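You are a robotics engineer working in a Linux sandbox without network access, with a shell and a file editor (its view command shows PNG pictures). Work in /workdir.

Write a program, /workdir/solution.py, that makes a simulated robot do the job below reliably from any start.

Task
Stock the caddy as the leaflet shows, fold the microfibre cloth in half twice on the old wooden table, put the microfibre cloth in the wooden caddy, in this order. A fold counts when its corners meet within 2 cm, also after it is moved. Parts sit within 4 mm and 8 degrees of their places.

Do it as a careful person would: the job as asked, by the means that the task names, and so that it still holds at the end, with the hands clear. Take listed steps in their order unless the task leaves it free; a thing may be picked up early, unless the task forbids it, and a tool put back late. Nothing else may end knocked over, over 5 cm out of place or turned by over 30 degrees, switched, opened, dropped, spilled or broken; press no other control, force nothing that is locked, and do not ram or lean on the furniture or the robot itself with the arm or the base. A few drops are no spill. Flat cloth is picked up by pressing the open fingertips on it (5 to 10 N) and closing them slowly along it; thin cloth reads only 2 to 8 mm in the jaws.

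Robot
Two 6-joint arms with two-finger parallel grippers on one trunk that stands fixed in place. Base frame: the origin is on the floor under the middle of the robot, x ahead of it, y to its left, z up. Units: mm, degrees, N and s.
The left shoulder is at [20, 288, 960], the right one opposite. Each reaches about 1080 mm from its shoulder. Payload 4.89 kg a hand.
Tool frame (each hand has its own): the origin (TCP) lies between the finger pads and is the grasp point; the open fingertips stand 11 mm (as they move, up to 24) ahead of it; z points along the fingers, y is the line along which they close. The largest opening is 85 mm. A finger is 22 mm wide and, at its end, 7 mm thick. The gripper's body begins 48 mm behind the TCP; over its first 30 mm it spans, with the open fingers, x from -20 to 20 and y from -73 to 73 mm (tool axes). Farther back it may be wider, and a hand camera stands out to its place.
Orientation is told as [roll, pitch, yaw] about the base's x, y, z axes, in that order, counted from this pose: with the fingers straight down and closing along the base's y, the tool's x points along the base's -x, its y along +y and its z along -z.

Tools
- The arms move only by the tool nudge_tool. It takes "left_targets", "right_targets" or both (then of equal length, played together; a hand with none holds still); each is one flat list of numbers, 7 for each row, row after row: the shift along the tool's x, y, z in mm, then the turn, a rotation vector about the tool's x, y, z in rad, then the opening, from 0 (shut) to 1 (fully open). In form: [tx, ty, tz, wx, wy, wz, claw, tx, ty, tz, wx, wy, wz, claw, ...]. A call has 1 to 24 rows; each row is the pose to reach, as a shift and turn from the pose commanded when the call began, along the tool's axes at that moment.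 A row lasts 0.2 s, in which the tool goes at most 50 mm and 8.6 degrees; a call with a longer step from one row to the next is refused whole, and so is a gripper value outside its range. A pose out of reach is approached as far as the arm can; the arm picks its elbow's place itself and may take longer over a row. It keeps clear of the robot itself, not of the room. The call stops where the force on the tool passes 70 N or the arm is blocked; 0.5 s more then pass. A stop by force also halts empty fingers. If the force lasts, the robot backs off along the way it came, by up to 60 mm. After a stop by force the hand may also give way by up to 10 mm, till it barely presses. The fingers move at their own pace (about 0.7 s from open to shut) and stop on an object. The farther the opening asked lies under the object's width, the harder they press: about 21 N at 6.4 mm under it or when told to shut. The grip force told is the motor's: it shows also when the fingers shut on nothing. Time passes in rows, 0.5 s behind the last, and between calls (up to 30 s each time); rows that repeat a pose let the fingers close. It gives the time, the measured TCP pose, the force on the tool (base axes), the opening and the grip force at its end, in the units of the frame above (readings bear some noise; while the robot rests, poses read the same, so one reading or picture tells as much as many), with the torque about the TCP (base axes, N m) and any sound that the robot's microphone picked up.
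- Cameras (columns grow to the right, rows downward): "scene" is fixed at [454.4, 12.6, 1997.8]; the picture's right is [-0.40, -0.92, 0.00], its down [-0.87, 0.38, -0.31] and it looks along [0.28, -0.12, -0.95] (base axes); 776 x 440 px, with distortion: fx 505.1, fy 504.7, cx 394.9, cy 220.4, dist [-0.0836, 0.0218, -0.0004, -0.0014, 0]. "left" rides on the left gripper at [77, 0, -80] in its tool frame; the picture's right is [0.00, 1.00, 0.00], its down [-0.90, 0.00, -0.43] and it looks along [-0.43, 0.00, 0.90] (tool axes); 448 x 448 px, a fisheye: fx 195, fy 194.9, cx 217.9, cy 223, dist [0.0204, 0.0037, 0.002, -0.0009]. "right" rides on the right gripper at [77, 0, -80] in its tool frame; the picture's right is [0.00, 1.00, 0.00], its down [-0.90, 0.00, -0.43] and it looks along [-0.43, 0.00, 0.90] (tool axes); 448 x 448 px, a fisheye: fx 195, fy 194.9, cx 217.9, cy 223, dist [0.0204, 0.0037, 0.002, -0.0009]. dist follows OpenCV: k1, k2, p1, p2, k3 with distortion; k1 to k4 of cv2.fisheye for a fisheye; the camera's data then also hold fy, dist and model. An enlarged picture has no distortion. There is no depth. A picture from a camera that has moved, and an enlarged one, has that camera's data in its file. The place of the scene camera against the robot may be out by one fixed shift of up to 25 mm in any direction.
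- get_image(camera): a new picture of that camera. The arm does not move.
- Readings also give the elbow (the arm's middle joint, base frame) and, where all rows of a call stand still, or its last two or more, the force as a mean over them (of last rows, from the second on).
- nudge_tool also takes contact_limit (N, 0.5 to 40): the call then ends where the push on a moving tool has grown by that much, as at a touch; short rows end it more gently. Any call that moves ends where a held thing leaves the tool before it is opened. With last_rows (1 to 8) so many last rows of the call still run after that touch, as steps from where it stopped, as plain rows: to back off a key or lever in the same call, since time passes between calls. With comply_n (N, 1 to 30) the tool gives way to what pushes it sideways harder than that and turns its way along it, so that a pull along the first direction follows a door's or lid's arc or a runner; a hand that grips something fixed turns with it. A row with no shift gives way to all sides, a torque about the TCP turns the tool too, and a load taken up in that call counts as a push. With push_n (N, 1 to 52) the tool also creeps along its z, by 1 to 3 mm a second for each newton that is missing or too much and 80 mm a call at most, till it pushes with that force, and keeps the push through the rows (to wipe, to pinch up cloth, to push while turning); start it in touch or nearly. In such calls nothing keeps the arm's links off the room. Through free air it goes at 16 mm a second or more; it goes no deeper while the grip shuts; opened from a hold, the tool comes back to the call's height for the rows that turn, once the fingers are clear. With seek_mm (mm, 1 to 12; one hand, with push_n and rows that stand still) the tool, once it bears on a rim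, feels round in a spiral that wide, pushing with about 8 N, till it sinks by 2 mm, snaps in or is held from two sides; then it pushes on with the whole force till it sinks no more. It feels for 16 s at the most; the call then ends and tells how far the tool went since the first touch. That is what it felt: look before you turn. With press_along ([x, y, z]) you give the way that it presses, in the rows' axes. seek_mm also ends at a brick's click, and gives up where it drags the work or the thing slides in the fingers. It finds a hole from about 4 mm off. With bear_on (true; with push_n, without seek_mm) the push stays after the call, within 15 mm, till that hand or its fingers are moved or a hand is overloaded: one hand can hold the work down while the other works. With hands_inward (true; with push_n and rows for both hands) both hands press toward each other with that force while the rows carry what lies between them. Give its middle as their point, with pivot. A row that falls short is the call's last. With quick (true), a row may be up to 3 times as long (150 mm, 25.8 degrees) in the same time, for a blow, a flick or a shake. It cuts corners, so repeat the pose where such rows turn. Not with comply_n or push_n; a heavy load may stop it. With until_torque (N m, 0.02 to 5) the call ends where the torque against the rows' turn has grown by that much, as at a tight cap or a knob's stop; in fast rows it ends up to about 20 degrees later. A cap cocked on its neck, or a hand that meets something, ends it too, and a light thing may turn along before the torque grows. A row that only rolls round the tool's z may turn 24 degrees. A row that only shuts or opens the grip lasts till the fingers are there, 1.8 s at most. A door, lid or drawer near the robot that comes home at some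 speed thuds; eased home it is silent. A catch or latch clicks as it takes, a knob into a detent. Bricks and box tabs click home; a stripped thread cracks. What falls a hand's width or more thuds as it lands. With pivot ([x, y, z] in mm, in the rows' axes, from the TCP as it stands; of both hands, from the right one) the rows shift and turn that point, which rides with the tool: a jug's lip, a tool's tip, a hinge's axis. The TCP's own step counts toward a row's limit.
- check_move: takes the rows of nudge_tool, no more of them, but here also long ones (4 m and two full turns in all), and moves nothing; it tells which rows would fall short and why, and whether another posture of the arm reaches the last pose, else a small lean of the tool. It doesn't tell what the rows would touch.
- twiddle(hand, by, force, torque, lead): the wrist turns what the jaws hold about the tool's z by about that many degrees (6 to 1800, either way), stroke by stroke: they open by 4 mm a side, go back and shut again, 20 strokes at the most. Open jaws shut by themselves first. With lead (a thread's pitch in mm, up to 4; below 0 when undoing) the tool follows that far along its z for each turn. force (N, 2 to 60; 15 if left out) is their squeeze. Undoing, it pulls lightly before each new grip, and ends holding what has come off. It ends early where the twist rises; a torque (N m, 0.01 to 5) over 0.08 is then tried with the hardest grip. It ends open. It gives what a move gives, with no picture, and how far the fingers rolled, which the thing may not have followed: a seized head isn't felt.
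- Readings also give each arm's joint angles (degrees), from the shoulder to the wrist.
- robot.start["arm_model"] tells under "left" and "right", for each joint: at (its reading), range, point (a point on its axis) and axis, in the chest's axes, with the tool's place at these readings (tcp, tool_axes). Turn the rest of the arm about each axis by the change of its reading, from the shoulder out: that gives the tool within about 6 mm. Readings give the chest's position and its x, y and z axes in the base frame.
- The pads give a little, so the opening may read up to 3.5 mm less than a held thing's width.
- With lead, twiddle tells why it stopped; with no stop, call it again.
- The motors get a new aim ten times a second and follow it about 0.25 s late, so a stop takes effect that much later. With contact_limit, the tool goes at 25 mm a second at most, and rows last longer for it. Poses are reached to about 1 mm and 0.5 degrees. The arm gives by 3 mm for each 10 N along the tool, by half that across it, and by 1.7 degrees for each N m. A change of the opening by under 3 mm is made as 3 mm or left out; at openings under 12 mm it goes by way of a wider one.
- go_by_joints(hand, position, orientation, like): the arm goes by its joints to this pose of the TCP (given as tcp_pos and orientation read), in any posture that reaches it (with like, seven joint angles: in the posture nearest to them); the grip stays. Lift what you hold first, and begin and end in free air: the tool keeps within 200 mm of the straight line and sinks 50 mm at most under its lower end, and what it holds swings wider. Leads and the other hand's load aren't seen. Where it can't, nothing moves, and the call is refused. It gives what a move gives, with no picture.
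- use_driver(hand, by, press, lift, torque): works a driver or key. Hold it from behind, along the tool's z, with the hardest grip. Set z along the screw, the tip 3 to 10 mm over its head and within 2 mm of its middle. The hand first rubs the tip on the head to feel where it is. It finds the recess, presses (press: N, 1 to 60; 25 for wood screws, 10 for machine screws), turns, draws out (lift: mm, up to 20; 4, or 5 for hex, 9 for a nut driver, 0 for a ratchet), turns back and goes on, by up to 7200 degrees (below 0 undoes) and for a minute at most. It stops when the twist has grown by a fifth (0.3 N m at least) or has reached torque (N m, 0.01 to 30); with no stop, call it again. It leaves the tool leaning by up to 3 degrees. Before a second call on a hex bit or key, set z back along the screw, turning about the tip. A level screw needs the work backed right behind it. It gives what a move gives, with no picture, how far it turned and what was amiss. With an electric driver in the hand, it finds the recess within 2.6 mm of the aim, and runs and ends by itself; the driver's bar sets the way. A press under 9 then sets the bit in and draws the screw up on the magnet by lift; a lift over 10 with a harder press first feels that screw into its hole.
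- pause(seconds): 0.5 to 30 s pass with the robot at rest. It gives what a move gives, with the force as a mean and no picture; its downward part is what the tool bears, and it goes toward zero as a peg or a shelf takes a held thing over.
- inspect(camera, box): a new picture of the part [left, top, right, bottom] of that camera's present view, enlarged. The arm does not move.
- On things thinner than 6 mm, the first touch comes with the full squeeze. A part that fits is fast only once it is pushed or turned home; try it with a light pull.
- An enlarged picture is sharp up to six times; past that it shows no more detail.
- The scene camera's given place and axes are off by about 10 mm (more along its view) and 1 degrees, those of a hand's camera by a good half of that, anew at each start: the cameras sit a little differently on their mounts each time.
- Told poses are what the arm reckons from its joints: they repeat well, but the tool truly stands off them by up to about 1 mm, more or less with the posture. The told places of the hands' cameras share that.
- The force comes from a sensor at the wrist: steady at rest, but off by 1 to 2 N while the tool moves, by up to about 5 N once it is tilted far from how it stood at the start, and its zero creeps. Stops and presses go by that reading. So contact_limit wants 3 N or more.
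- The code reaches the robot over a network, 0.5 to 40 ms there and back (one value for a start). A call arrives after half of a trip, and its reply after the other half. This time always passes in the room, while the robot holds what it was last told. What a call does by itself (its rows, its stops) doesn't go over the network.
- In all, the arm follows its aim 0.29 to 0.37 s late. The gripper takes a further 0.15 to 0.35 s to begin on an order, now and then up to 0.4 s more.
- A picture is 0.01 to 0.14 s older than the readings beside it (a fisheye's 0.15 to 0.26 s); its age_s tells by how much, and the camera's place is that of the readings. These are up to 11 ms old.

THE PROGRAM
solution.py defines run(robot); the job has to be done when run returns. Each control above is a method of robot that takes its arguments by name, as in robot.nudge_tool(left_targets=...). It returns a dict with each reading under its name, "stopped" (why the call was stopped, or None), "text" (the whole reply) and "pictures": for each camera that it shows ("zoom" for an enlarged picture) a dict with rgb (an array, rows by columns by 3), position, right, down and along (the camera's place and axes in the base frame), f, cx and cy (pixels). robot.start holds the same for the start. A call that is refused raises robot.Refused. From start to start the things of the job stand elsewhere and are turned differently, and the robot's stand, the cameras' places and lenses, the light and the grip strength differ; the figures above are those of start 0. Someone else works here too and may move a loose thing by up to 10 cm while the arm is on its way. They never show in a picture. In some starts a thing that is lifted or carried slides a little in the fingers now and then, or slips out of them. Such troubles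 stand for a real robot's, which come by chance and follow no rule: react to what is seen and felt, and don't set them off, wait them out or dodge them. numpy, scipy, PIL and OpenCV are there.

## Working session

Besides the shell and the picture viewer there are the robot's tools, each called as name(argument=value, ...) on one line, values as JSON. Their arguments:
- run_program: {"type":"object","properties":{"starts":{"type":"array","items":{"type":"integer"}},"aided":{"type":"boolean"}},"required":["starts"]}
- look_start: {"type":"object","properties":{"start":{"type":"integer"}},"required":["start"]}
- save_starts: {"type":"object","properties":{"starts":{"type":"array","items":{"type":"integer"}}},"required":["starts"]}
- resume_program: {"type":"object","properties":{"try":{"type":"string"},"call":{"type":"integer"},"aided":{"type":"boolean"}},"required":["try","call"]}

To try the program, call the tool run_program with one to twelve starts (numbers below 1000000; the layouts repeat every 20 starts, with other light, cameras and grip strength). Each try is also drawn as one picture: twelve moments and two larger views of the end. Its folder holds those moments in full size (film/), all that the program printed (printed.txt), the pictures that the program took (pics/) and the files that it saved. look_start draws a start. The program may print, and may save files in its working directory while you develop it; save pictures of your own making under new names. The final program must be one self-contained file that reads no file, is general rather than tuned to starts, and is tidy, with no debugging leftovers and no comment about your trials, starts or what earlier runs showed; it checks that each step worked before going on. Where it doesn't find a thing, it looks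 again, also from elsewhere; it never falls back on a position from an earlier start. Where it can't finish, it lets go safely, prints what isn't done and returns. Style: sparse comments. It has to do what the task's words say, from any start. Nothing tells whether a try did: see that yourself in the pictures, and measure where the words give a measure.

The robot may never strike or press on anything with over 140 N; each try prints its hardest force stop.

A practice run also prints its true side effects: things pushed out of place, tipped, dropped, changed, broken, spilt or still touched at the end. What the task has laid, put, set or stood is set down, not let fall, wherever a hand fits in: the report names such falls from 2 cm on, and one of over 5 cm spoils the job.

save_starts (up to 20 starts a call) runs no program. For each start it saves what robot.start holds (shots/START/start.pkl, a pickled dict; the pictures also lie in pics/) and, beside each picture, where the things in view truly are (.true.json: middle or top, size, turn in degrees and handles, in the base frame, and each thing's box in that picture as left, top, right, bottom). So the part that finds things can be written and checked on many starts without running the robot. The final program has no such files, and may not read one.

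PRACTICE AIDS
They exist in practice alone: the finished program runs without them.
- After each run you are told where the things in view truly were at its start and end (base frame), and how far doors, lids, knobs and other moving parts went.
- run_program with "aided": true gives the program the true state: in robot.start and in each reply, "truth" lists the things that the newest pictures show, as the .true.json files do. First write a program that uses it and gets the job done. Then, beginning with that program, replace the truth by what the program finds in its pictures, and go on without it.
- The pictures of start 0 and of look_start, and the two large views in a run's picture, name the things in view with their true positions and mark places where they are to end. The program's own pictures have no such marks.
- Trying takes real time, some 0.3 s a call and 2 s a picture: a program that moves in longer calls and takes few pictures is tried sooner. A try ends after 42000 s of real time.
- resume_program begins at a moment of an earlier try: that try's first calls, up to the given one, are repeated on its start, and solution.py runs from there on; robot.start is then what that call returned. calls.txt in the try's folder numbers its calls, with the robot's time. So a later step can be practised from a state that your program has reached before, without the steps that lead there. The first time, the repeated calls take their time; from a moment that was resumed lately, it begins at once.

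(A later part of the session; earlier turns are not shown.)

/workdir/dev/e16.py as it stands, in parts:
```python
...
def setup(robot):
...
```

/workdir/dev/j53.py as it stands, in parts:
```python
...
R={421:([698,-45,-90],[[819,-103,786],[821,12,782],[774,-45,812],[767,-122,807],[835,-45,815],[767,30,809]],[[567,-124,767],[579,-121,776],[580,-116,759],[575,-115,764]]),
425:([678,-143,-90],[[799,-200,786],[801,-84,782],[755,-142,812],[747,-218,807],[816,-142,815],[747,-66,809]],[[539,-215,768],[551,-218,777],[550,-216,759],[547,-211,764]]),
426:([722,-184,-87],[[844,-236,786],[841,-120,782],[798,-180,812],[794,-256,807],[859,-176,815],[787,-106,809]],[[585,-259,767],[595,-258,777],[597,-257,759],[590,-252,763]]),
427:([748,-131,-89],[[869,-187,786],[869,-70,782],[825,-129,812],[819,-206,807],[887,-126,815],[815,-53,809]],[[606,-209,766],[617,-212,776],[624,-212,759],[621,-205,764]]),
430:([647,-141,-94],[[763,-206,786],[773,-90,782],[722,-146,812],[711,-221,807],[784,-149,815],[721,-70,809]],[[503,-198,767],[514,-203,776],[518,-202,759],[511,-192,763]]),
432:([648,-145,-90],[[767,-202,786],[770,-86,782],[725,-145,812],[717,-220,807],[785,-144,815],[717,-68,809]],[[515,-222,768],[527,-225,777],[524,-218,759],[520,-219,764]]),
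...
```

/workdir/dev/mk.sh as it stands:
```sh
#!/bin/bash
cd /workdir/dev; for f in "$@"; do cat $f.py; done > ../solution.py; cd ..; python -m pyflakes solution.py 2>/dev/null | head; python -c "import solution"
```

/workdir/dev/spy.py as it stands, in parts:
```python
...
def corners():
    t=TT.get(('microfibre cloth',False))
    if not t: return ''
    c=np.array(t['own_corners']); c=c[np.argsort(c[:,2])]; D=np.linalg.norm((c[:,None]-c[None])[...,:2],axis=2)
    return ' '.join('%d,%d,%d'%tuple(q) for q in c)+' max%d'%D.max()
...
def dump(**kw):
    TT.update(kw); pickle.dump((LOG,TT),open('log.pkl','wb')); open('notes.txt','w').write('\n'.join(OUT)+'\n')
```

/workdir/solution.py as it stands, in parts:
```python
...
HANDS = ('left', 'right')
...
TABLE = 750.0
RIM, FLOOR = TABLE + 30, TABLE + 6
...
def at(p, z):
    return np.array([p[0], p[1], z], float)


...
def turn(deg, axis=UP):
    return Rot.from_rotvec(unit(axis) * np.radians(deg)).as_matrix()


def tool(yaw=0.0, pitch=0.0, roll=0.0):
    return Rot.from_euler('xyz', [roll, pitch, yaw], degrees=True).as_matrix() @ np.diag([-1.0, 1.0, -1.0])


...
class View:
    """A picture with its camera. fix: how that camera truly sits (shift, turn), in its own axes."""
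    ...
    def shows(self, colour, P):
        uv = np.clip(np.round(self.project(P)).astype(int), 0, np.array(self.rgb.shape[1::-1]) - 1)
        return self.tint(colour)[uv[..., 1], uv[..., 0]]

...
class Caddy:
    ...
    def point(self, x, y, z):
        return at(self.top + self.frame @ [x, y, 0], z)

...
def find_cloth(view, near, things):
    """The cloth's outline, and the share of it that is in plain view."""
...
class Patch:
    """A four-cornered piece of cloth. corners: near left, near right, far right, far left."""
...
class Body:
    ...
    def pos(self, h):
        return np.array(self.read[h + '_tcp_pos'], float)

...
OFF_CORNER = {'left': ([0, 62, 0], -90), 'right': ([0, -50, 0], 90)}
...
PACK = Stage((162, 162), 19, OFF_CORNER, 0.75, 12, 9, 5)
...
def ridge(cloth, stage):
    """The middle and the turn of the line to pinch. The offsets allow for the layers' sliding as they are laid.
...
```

View /workdir/pics/m.png

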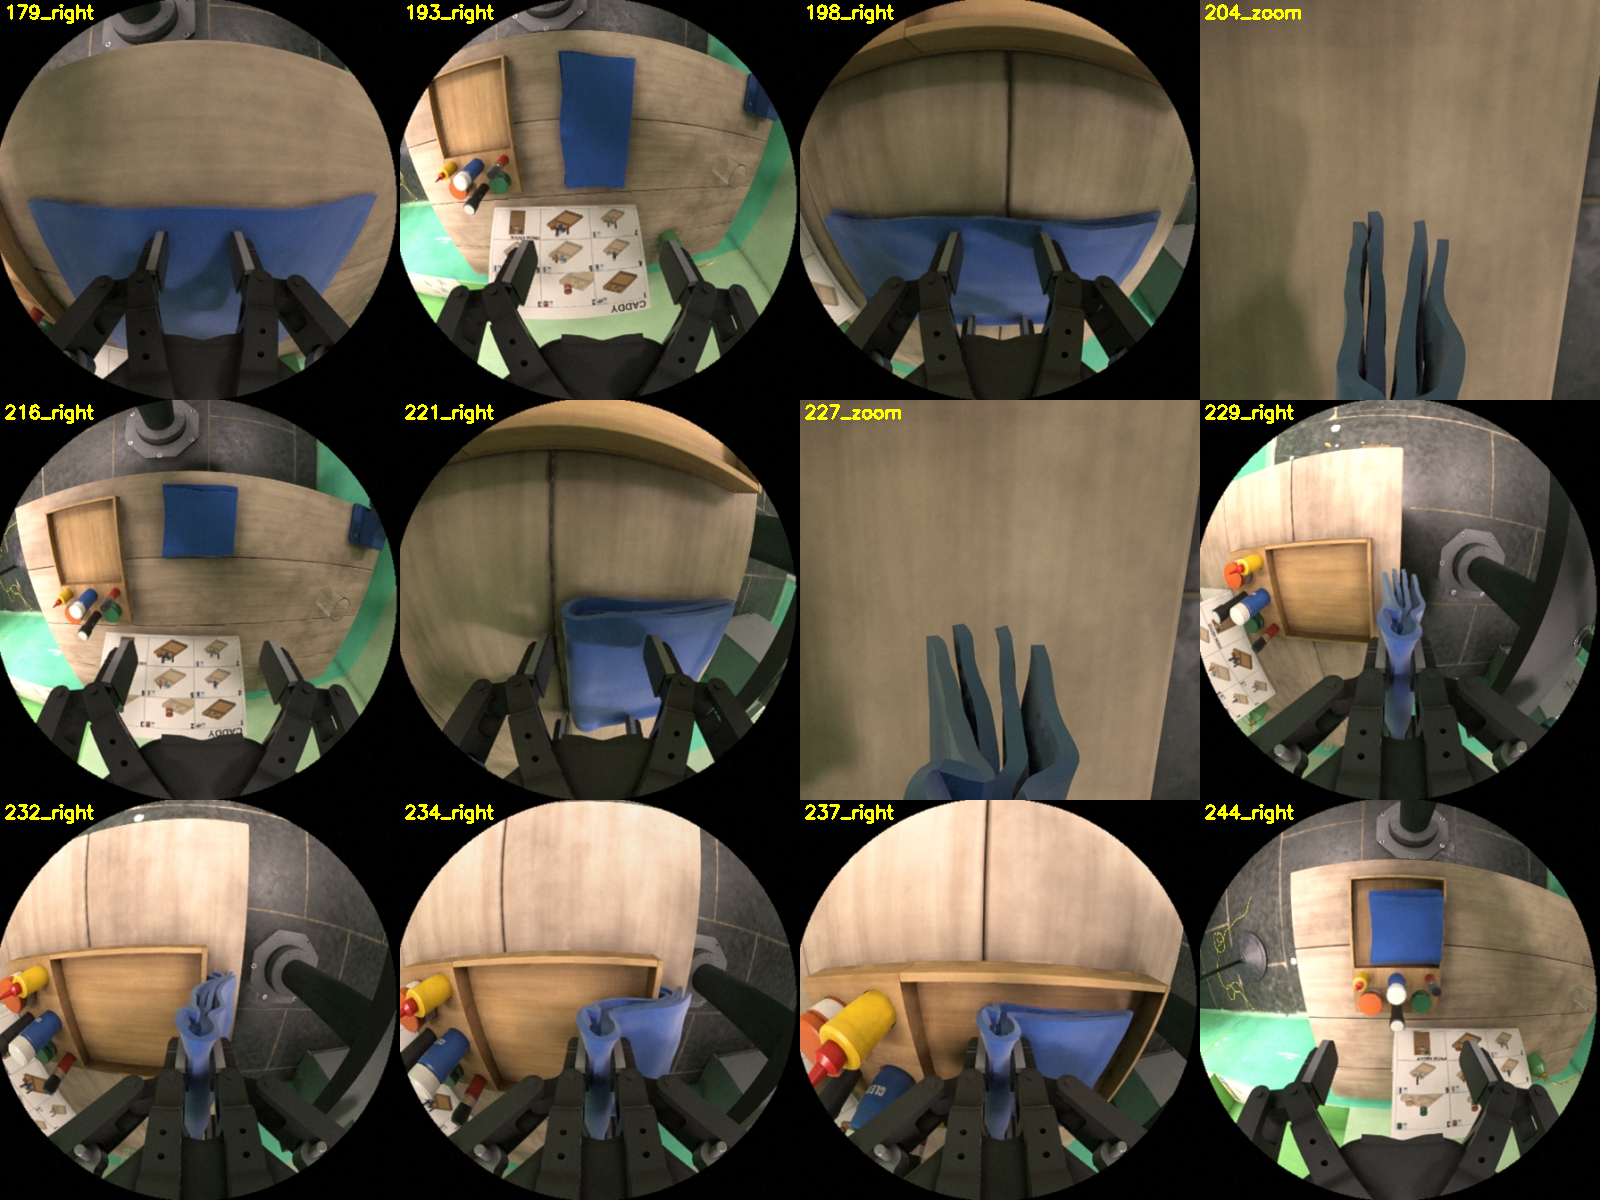

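```bash
cd /workdir && cat > /tmp/p.py <<'E'
import json,sys,glob,numpy as np,cv2
sys.path.insert(0,'/workdir')
from solution import *
np.set_printoptions(precision=1,suppress=True)
def load(f):
    j=json.load(open(f[:-3]+'json')); j['rgb']=cv2.imread(f)[...,::-1].copy()
    for k in ('position','right','down','along'): j[k]=np.array(j[k])
    return j
for d in sorted(glob.glob('runs/053_*')):
    F=sorted(glob.glob(d+'/pics/*.png')); z=max(i for i,f in enumerate(F) if 'zoom' in f)
    top,pin,last,end=[load(F[i]) for i in (z-2,z-1,-2,-1)]
    v=View(top,np.zeros(6),(top['position']+[77,0,-80],tool(),85)); o,pl=find_cloth(v,at(top['position'],TABLE),[])
    c=Patch(o); p,yaw=ridge(c,PACK)
    v=View(end,np.zeros(6),(end['position']+[77,0,-80],tool(),85)); o2,_=find_cloth(v,at(end['position'],TABLE),[]); c2=Patch(o2)
    print(d[-3:],'corners-mid',(c.corners-c.middle)[:,:2].round().astype(int).tolist(),'p-mid',((p-c.middle)@turn(yaw))[:2],'yaw %.1f'%yaw,'pin',pin['position'][:2],'last',last['position'][:2],'end',c2.middle[:2])
E
python /tmp/p.py; sed -n '/^class View/,/def project/p' solution.py
```

```text
421 corners-mid [[-71, 89], [-86, -79], [79, -85], [77, 75]] p-mid [59.8 -6.2] yaw 0.9 pin [678.2  85.3] last [ 640.8 -174.9] end [644.4 -39.3]
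425 corners-mid [[-76, 85], [-81, -75], [79, -84], [78, 74]] p-mid [60.2 -5.1] yaw 0.4 pin [633.3  46.6] last [ 659.7 -268.1] end [ 627.1 -135.5]
426 corners-mid [[-79, 86], [-85, -77], [82, -86], [83, 76]] p-mid [63.9 -4.1] yaw -0.4 pin [677.5  46.5] last [ 701.3 -312.4] end [ 664.7 -182.1]
427 corners-mid [[-80, 82], [-86, -83], [87, -84], [79, 84]] p-mid [64.5 -4. ] yaw 2.8 pin [743.5  45.9] last [ 740.  -257.5] end [ 686.6 -134.3]
430 corners-mid [[-80, 82], [-81, -76], [82, -86], [78, 79]] p-mid [61.8 -5.5] yaw 1.6 pin [639.  48.] last [ 618.  -264.4] end [ 588.7 -133.7]
432 corners-mid [[-79, 84], [-81, -79], [82, -83], [78, 77]] p-mid [61.7 -4.5] yaw 1.3 pin [638.3  49.9] last [ 590.2 -271.2] end [ 586.6 -135.9]
433 corners-mid [[-79, 85], [-81, -79], [82, -86], [77, 80]] p-mid [61.3 -5.5] yaw 1.7 pin [638.6  47.2] last [ 608.8 -255. ] end [ 601.8 -122.4]
434 corners-mid [[-68, 83], [-84, -73], [78, -86], [74, 76]] p-mid [57.6 -6.7] yaw 1.2 pin [730.4  48.4] last [ 720.6 -308.4] end [ 671.7 -172.7]
435 corners-mid [[-78, 81], [-81, -75], [82, -82], [77, 76]] p-mid [61.  -5.2] yaw 1.5 pin [641.1  47.3] last [ 631.4 -219.9] end [589.4 -80.8]
436 corners-mid [[-72, 85], [-84, -77], [79, -83], [77, 75]] p-mid [59.8 -4.9] yaw 0.8 pin [630.9  47.2] last [ 593.5 -274.5] end [ 618.1 -143.4]
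437 corners-mid [[-80, 83], [-83, -78], [84, -84], [79, 79]] p-mid [63.  -5.3] yaw 1.9 pin [682.7  49.5] last [ 678.5 -231.7] end [650.4 -79.7]
439 corners-mid [[-79, 81], [-84, -78], [83, -82], [79, 79]] p-mid [63.  -3.6] yaw 1.5 pin [741.   48.3] last [ 747.6 -223. ] end [697.9 -96.7]
class View:
    """A picture with its camera. fix: how that camera truly sits (shift, turn), in its own axes."""

    def __init__(self, pic, fix, hand=None):
        self.pic, self.hand = pic, hand
        self.rgb = np.asarray(pic['rgb'])
        self.f = np.array([pic['f'], pic.get('fy', pic['f'])], float)
        self.c = np.array([pic['cx'], pic['cy']]) - 0.5
        self.fisheye = pic.get('model') == 'fisheye'
        self.told = Rot.from_matrix(np.array([pic[k] for k in ('right', 'down', 'along')], float).T)
        self.tone = np.sqrt(self.rgb.astype('f4'))
        self.tints = None
        self.mount(fix)

    def mount(self, fix):
        self.eye = np.asarray(self.pic['position'], float) + self.told.apply(fix[:3])
        self.axes = (self.told * Rot.from_rotvec(fix[3:])).as_matrix()

    def project(self, P):
```

```bash
cd /workdir && cat > /tmp/p.py <<'E'
import json,sys,glob,numpy as np,cv2
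sys.path.insert(0,'/workdir')
from solution import *
np.set_printoptions(precision=1,suppress=True)
def load(f):
    j=json.load(open(f[:-3]+'json')); j['rgb']=cv2.imread(f)[...,::-1].copy()
    for k in ('position','right','down','along'): j[k]=np.array(j[k])
    return j
for d in sorted(glob.glob('runs/053_*')):
    F=sorted(glob.glob(d+'/pics/*.png')); z=max(i for i,f in enumerate(F) if 'zoom' in f)
    top,pin=[load(F[i]) for i in (z-2,z-1)]
    v=View(top,np.zeros(6),(top['position']+[77,0,-80],tool(),85)); o,pl=find_cloth(v,at(top['position'],TABLE),[])
    c=Patch(o); p,yaw=ridge(c,PACK)
    v=View(pin,np.zeros(6)); out=[]
    for dx in (-20,-60,-100):
        ys=np.arange(20,160,0.5); P=np.c_[np.full(len(ys),c.corners[2][0]+dx),ys,np.full(len(ys),762)]
        out.append(ys[(v.shows('blue',P)>0.5).argmax()])
    xs=np.arange(60,-60,-0.5)+c.corners[2][0]; P=np.c_[xs,np.full(len(xs),out[0]+15),np.full(len(xs),762)]
    print(d[-3:],'top: p',p[:2],'right corners',c.corners[1:3,:2].ravel(),'pin cam',pin['position'][:2],'edge y',np.array(out),'far x',xs[(v.shows('blue',P)>0.5).argmax()].round(1))
E
python /tmp/p.py; cat runs/053_start437/calls.txt | tail -32 | tr '\n' ';'
```

```text
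421 top: p [656.1 214. ] right corners [510.5 140.7 675.7 133.9] pin cam [678.2  85.3] edge y [128.5 134.  139.5] far x 681.2
425 top: p [619.1 172.5] right corners [477.7 101.9 637.9  93.6] pin cam [633.3  46.6] edge y [ 93.  96. 100.] far x 632.9
426 top: p [663.3 172.5] right corners [514.  100.5 681.   91.3] pin cam [677.5  46.5] edge y [ 93.5  97.5 100.5] far x 684.0
427 top: p [719.5 166.6] right corners [569.4  84.9 742.   83.3] pin cam [743.5  45.9] edge y [91. 91. 91.] far x 750.5
430 top: p [613.6 169.1] right corners [470.9  97.  634.2  87.3] pin cam [639.  48.] edge y [85.5 88.  89.5] far x 642.7
432 top: p [609.9 179.3] right corners [467.1 103.7 630.   99.5] pin cam [638.3  49.9] edge y [89.  92.5 95.5] far x 635.5
433 top: p [624.1 175.2] right corners [482.   99.5 644.9  93.1] pin cam [638.6  47.2] edge y [91.  94.5 97.5] far x 637.4
434 top: p [714.7 181.2] right corners [573.  113.7 734.7 100.8] pin cam [730.4  48.4] edge y [ 93.5  98.  105. ] far x 723.7
435 top: p [623.9 178.4] right corners [482.1 106.8 644.3  99.8] pin cam [641.1  47.3] edge y [92.  94.5 96. ] far x 638.3
436 top: p [617.8 173. ] right corners [474.   99.7 637.2  94.5] pin cam [630.9  47.2] edge y [ 96.  100.5 104.5] far x 633.2
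437 top: p [666.7 180.8] right corners [520.7 105.9 687.7  99.7] pin cam [682.7  49.5] edge y [ 98.  101.5 105. ] far x 680.2
439 top: p [714.7 170.9] right corners [568.2  95.2 735.2  90.9] pin cam [741.   48.3] edge y [89.  92.  91.5] far x 743.2
177 383.1 s nudge_tool;178 385.0 s nudge_tool;179 386.4 s nudge_tool;180 389.5 s nudge_tool;181 393.4 s nudge_tool;182 393.4 s get_image;183 397.7 s nudge_tool;184 401.0 s nudge_tool;185 402.9 s nudge_tool;186 405.0 s nudge_tool;187 405.0 s get_image;188 415.1 s nudge_tool;189 417.5 s nudge_tool;190 418.6 s nudge_tool;191 419.6 s pause;192 419.6 s inspect;193 422.8 s nudge_tool;194 422.8 s get_image;195 425.1 s nudge_tool;196 426.6 s nudge_tool;197 426.6 s get_image;198 428.1 s nudge_tool;199 428.1 s get_image;200 430.0 s nudge_tool;201 431.5 s nudge_tool;202 431.5 s get_image;203 434.4 s nudge_tool;204 436.1 s nudge_tool;205 437.6 s nudge_tool;206 440.8 s nudge_tool;207 444.3 s nudge_tool;208 444.3 s get_image;
```

```bash
cd /workdir && cat > dev/e23.py <<'E'
def run(robot):
    try:
        f,body,_,_=setup(robot); f.grips=OFF_CORNER; body.claw={h:0 for h in HANDS}
        t=[t for t in body.robot.r.get_image(camera='right')['truth'] if 'cloth' in t['name']]
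        c=own(body); print('hands',body.pos('left'),body.pos('right'),'L4',c[3],rel(c),'mid',t and t[0].get('centre'))
    except Exception: print(traceback.format_exc()[-600:])
    dump()
E
dev/mk.sh head geo see items scene body bench stock fold spy e16 e23
```

```text
(no output)
```

resume_program(try="053_start437", call=187, aided=true)

```text
start 437: the program ran to its end; ended at 406 s after 7 calls; force stops 0; side effects: rag is still touched; picture: runs/054_start437/film.png
truly, at the start (base frame, mm): wooden caddy middle [696.0, -102.0, 765.0], turned -90.0 degrees; orange screw jar middle [554.0, -321.0, 780.0], turned 178.0 degrees; green grease tub middle [634.0, -286.0, 776.0], turned -100.0 degrees; blue cleaner can middle [1018.0, -168.0, 806.0], turned 13.0 degrees; yellow oil bottle middle [787.0, -295.0, 801.0], turned 60.0 degrees; small black torch middle [860.0, -284.0, 809.0], turned -162.0 degrees; red round brush middle [735.0, -269.0, 803.0], turned -85.0 degrees; microfibre cloth middle [752.0, 223.0, 753.0], its own corners [[584.0, 390.0, 754.0], [587.0, 66.0, 753.0], [910.0, 63.0, 753.0], [907.0, 386.0, 753.0]], 100% lying open; old wooden table top [890.0, 250.0, 750.0], turned -90.0 degrees; wooden caddy top [641.0, -102.0, 756.0], turned -90.0 degrees; leaflet middle [1023.0, 98.0, 883.0], turned -93.0 degrees
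truly, at the end (base frame, mm): wooden caddy middle [696.0, -102.0, 765.0], turned -90.0 degrees; orange screw jar middle [815.0, -161.0, 786.0], turned 177.0 degrees; green grease tub middle [818.0, -45.0, 782.0], turned -101.0 degrees; blue cleaner can middle [772.0, -103.0, 812.0], turned 29.0 degrees; yellow oil bottle middle [764.0, -179.0, 807.0], turned 90.0 degrees; small black torch middle [833.0, -102.0, 815.0], turned -162.0 degrees; red round brush middle [765.0, -27.0, 809.0], turned -160.0 degrees; microfibre cloth middle [604.0, 181.0, 762.0], its own corners [[520.0, 103.0, 763.0], [530.0, 105.0, 771.0], [526.0, 106.0, 753.0], [522.0, 104.0, 758.0]], 27% lying open; old wooden table top [890.0, 250.0, 750.0], turned -90.0 degrees; wooden caddy top [641.0, -102.0, 756.0], turned -90.0 degrees; leaflet middle [1023.0, 98.0, 883.0], turned -93.0 degrees; tumbler middle [800.0, 600.0, 796.0], turned -90.0 degrees
truly, parts that move: vice jaw slides from 0 (shut) to 80 (open) mm: 0 at the start, 0 to 0 on the way, 0 at the end; vice screw bar turns from 0 (shut) to 200 (open) degrees: 0 at the start, 0 to 0 on the way, 0 at the end
hands [661.4 238.7 787. ] [665.1 126.  787. ] L4 [530. 105. 771.] -4,1,-18 -8,-1,-13 -10,-2,-8 mid [604.0, 181.0, 762.0]
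```

resume_program(try="053_start437", call=194, aided=true)

```text
start 437: the program ran to its end; ended at 424 s after 7 calls; force stops 0; side effects: rag is still touched; picture: runs/055_start437/film.png
truly, at the start (base frame, mm): wooden caddy middle [696.0, -102.0, 765.0], turned -90.0 degrees; orange screw jar middle [554.0, -321.0, 780.0], turned 178.0 degrees; green grease tub middle [634.0, -286.0, 776.0], turned -100.0 degrees; blue cleaner can middle [1018.0, -168.0, 806.0], turned 13.0 degrees; yellow oil bottle middle [787.0, -295.0, 801.0], turned 60.0 degrees; small black torch middle [860.0, -284.0, 809.0], turned -162.0 degrees; red round brush middle [735.0, -269.0, 803.0], turned -85.0 degrees; microfibre cloth middle [752.0, 223.0, 753.0], its own corners [[584.0, 390.0, 754.0], [587.0, 66.0, 753.0], [910.0, 63.0, 753.0], [907.0, 386.0, 753.0]], 100% lying open; old wooden table top [890.0, 250.0, 750.0], turned -90.0 degrees; wooden caddy top [641.0, -102.0, 756.0], turned -90.0 degrees; leaflet middle [1023.0, 98.0, 883.0], turned -93.0 degrees
truly, at the end (base frame, mm): wooden caddy middle [696.0, -102.0, 765.0], turned -90.0 degrees; orange screw jar middle [815.0, -161.0, 786.0], turned 177.0 degrees; green grease tub middle [818.0, -45.0, 782.0], turned -101.0 degrees; blue cleaner can middle [772.0, -103.0, 812.0], turned 29.0 degrees; yellow oil bottle middle [764.0, -179.0, 807.0], turned 90.0 degrees; small black torch middle [833.0, -102.0, 815.0], turned -162.0 degrees; red round brush middle [765.0, -27.0, 809.0], turned -160.0 degrees; microfibre cloth middle [489.0, -96.0, 917.0], its own corners [[486.0, -173.0, 838.0], [474.0, -171.0, 854.0], [508.0, -167.0, 832.0], [495.0, -173.0, 834.0]], 9% lying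 open; old wooden table top [890.0, 250.0, 750.0], turned -90.0 degrees; wooden caddy top [641.0, -102.0, 756.0], turned -90.0 degrees
hands [491.6 -41.  975.6] [ 493.7 -152.8  976.8] L4 [ 474. -171.  854.] 34,4,-22 21,-1,-20 12,-2,-16 mid [490.0, -96.0, 917.0]
```

```bash
cd /workdir && cp bak/solution_053.py solution.py
```

```text
(no output)
```

```bash
cd /workdir && cat > /tmp/p.py <<'E'
import json,sys,glob,numpy as np,cv2
sys.path.insert(0,'/workdir')
from solution import *
np.set_printoptions(precision=1,suppress=True)
def load(f):
    j=json.load(open(f[:-3]+'json')); j['rgb']=cv2.imread(f)[...,::-1].copy()
    for k in ('position','right','down','along'): j[k]=np.array(j[k])
    return j
exec(open('dev/j53.py').read().split("if __name__")[0])
for s,(c,i,k) in R.items():
    F=sorted(glob.glob(f'runs/053_start{s}/pics/*.png')); cad=Caddy([c[0],c[1],c[2]+90,RIM])
    v=View(load(F[-2]),np.zeros(6)); out=[]
    for x in (-110,-70,-30):
        ys=np.arange(-96,-40,0.5); P=np.array([cad.point(x,y,772) for y in ys])
        out.append(ys[(v.shows('blue',P)>0.5).argmax()])
    print(s,'laid edge',np.array(out),'final L4',((np.array(k[1])-cad.top)@cad.frame)[:2])
E
python /tmp/p.py; cmp solution.py bak/solution_053.py && echo same
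```

```text
421 laid edge [-80.5 -79.  -80.5] final L4 [-119.  -76.]
425 laid edge [-69.5 -75.5 -76. ] final L4 [-127.  -75.]
426 laid edge [-73.5 -74.  -76. ] final L4 [-130.7  -67.3]
427 laid edge [-79.  -78.5 -78.5] final L4 [-132.4  -78.7]
430 laid edge [-76.5 -81.5 -81. ] final L4 [-128.4  -71.1]
432 laid edge [-81. -82. -84.] final L4 [-121.  -80.]
433 laid edge [-80.5 -78.  -75.5] final L4 [-122.  -85.]
434 laid edge [-76.  -76.5 -76.5] final L4 [-125.7  -75.7]
435 laid edge [-69.5 -77.  -77. ] final L4 [-130.  -72.]
436 laid edge [-74.5 -74.5 -75. ] final L4 [-120.1  -74.6]
437 laid edge [-69.  -71.  -75.5] final L4 [-114.  -60.]
439 laid edge [-77.  -83.5 -83.5] final L4 [-133.7  -75.3]
same
```

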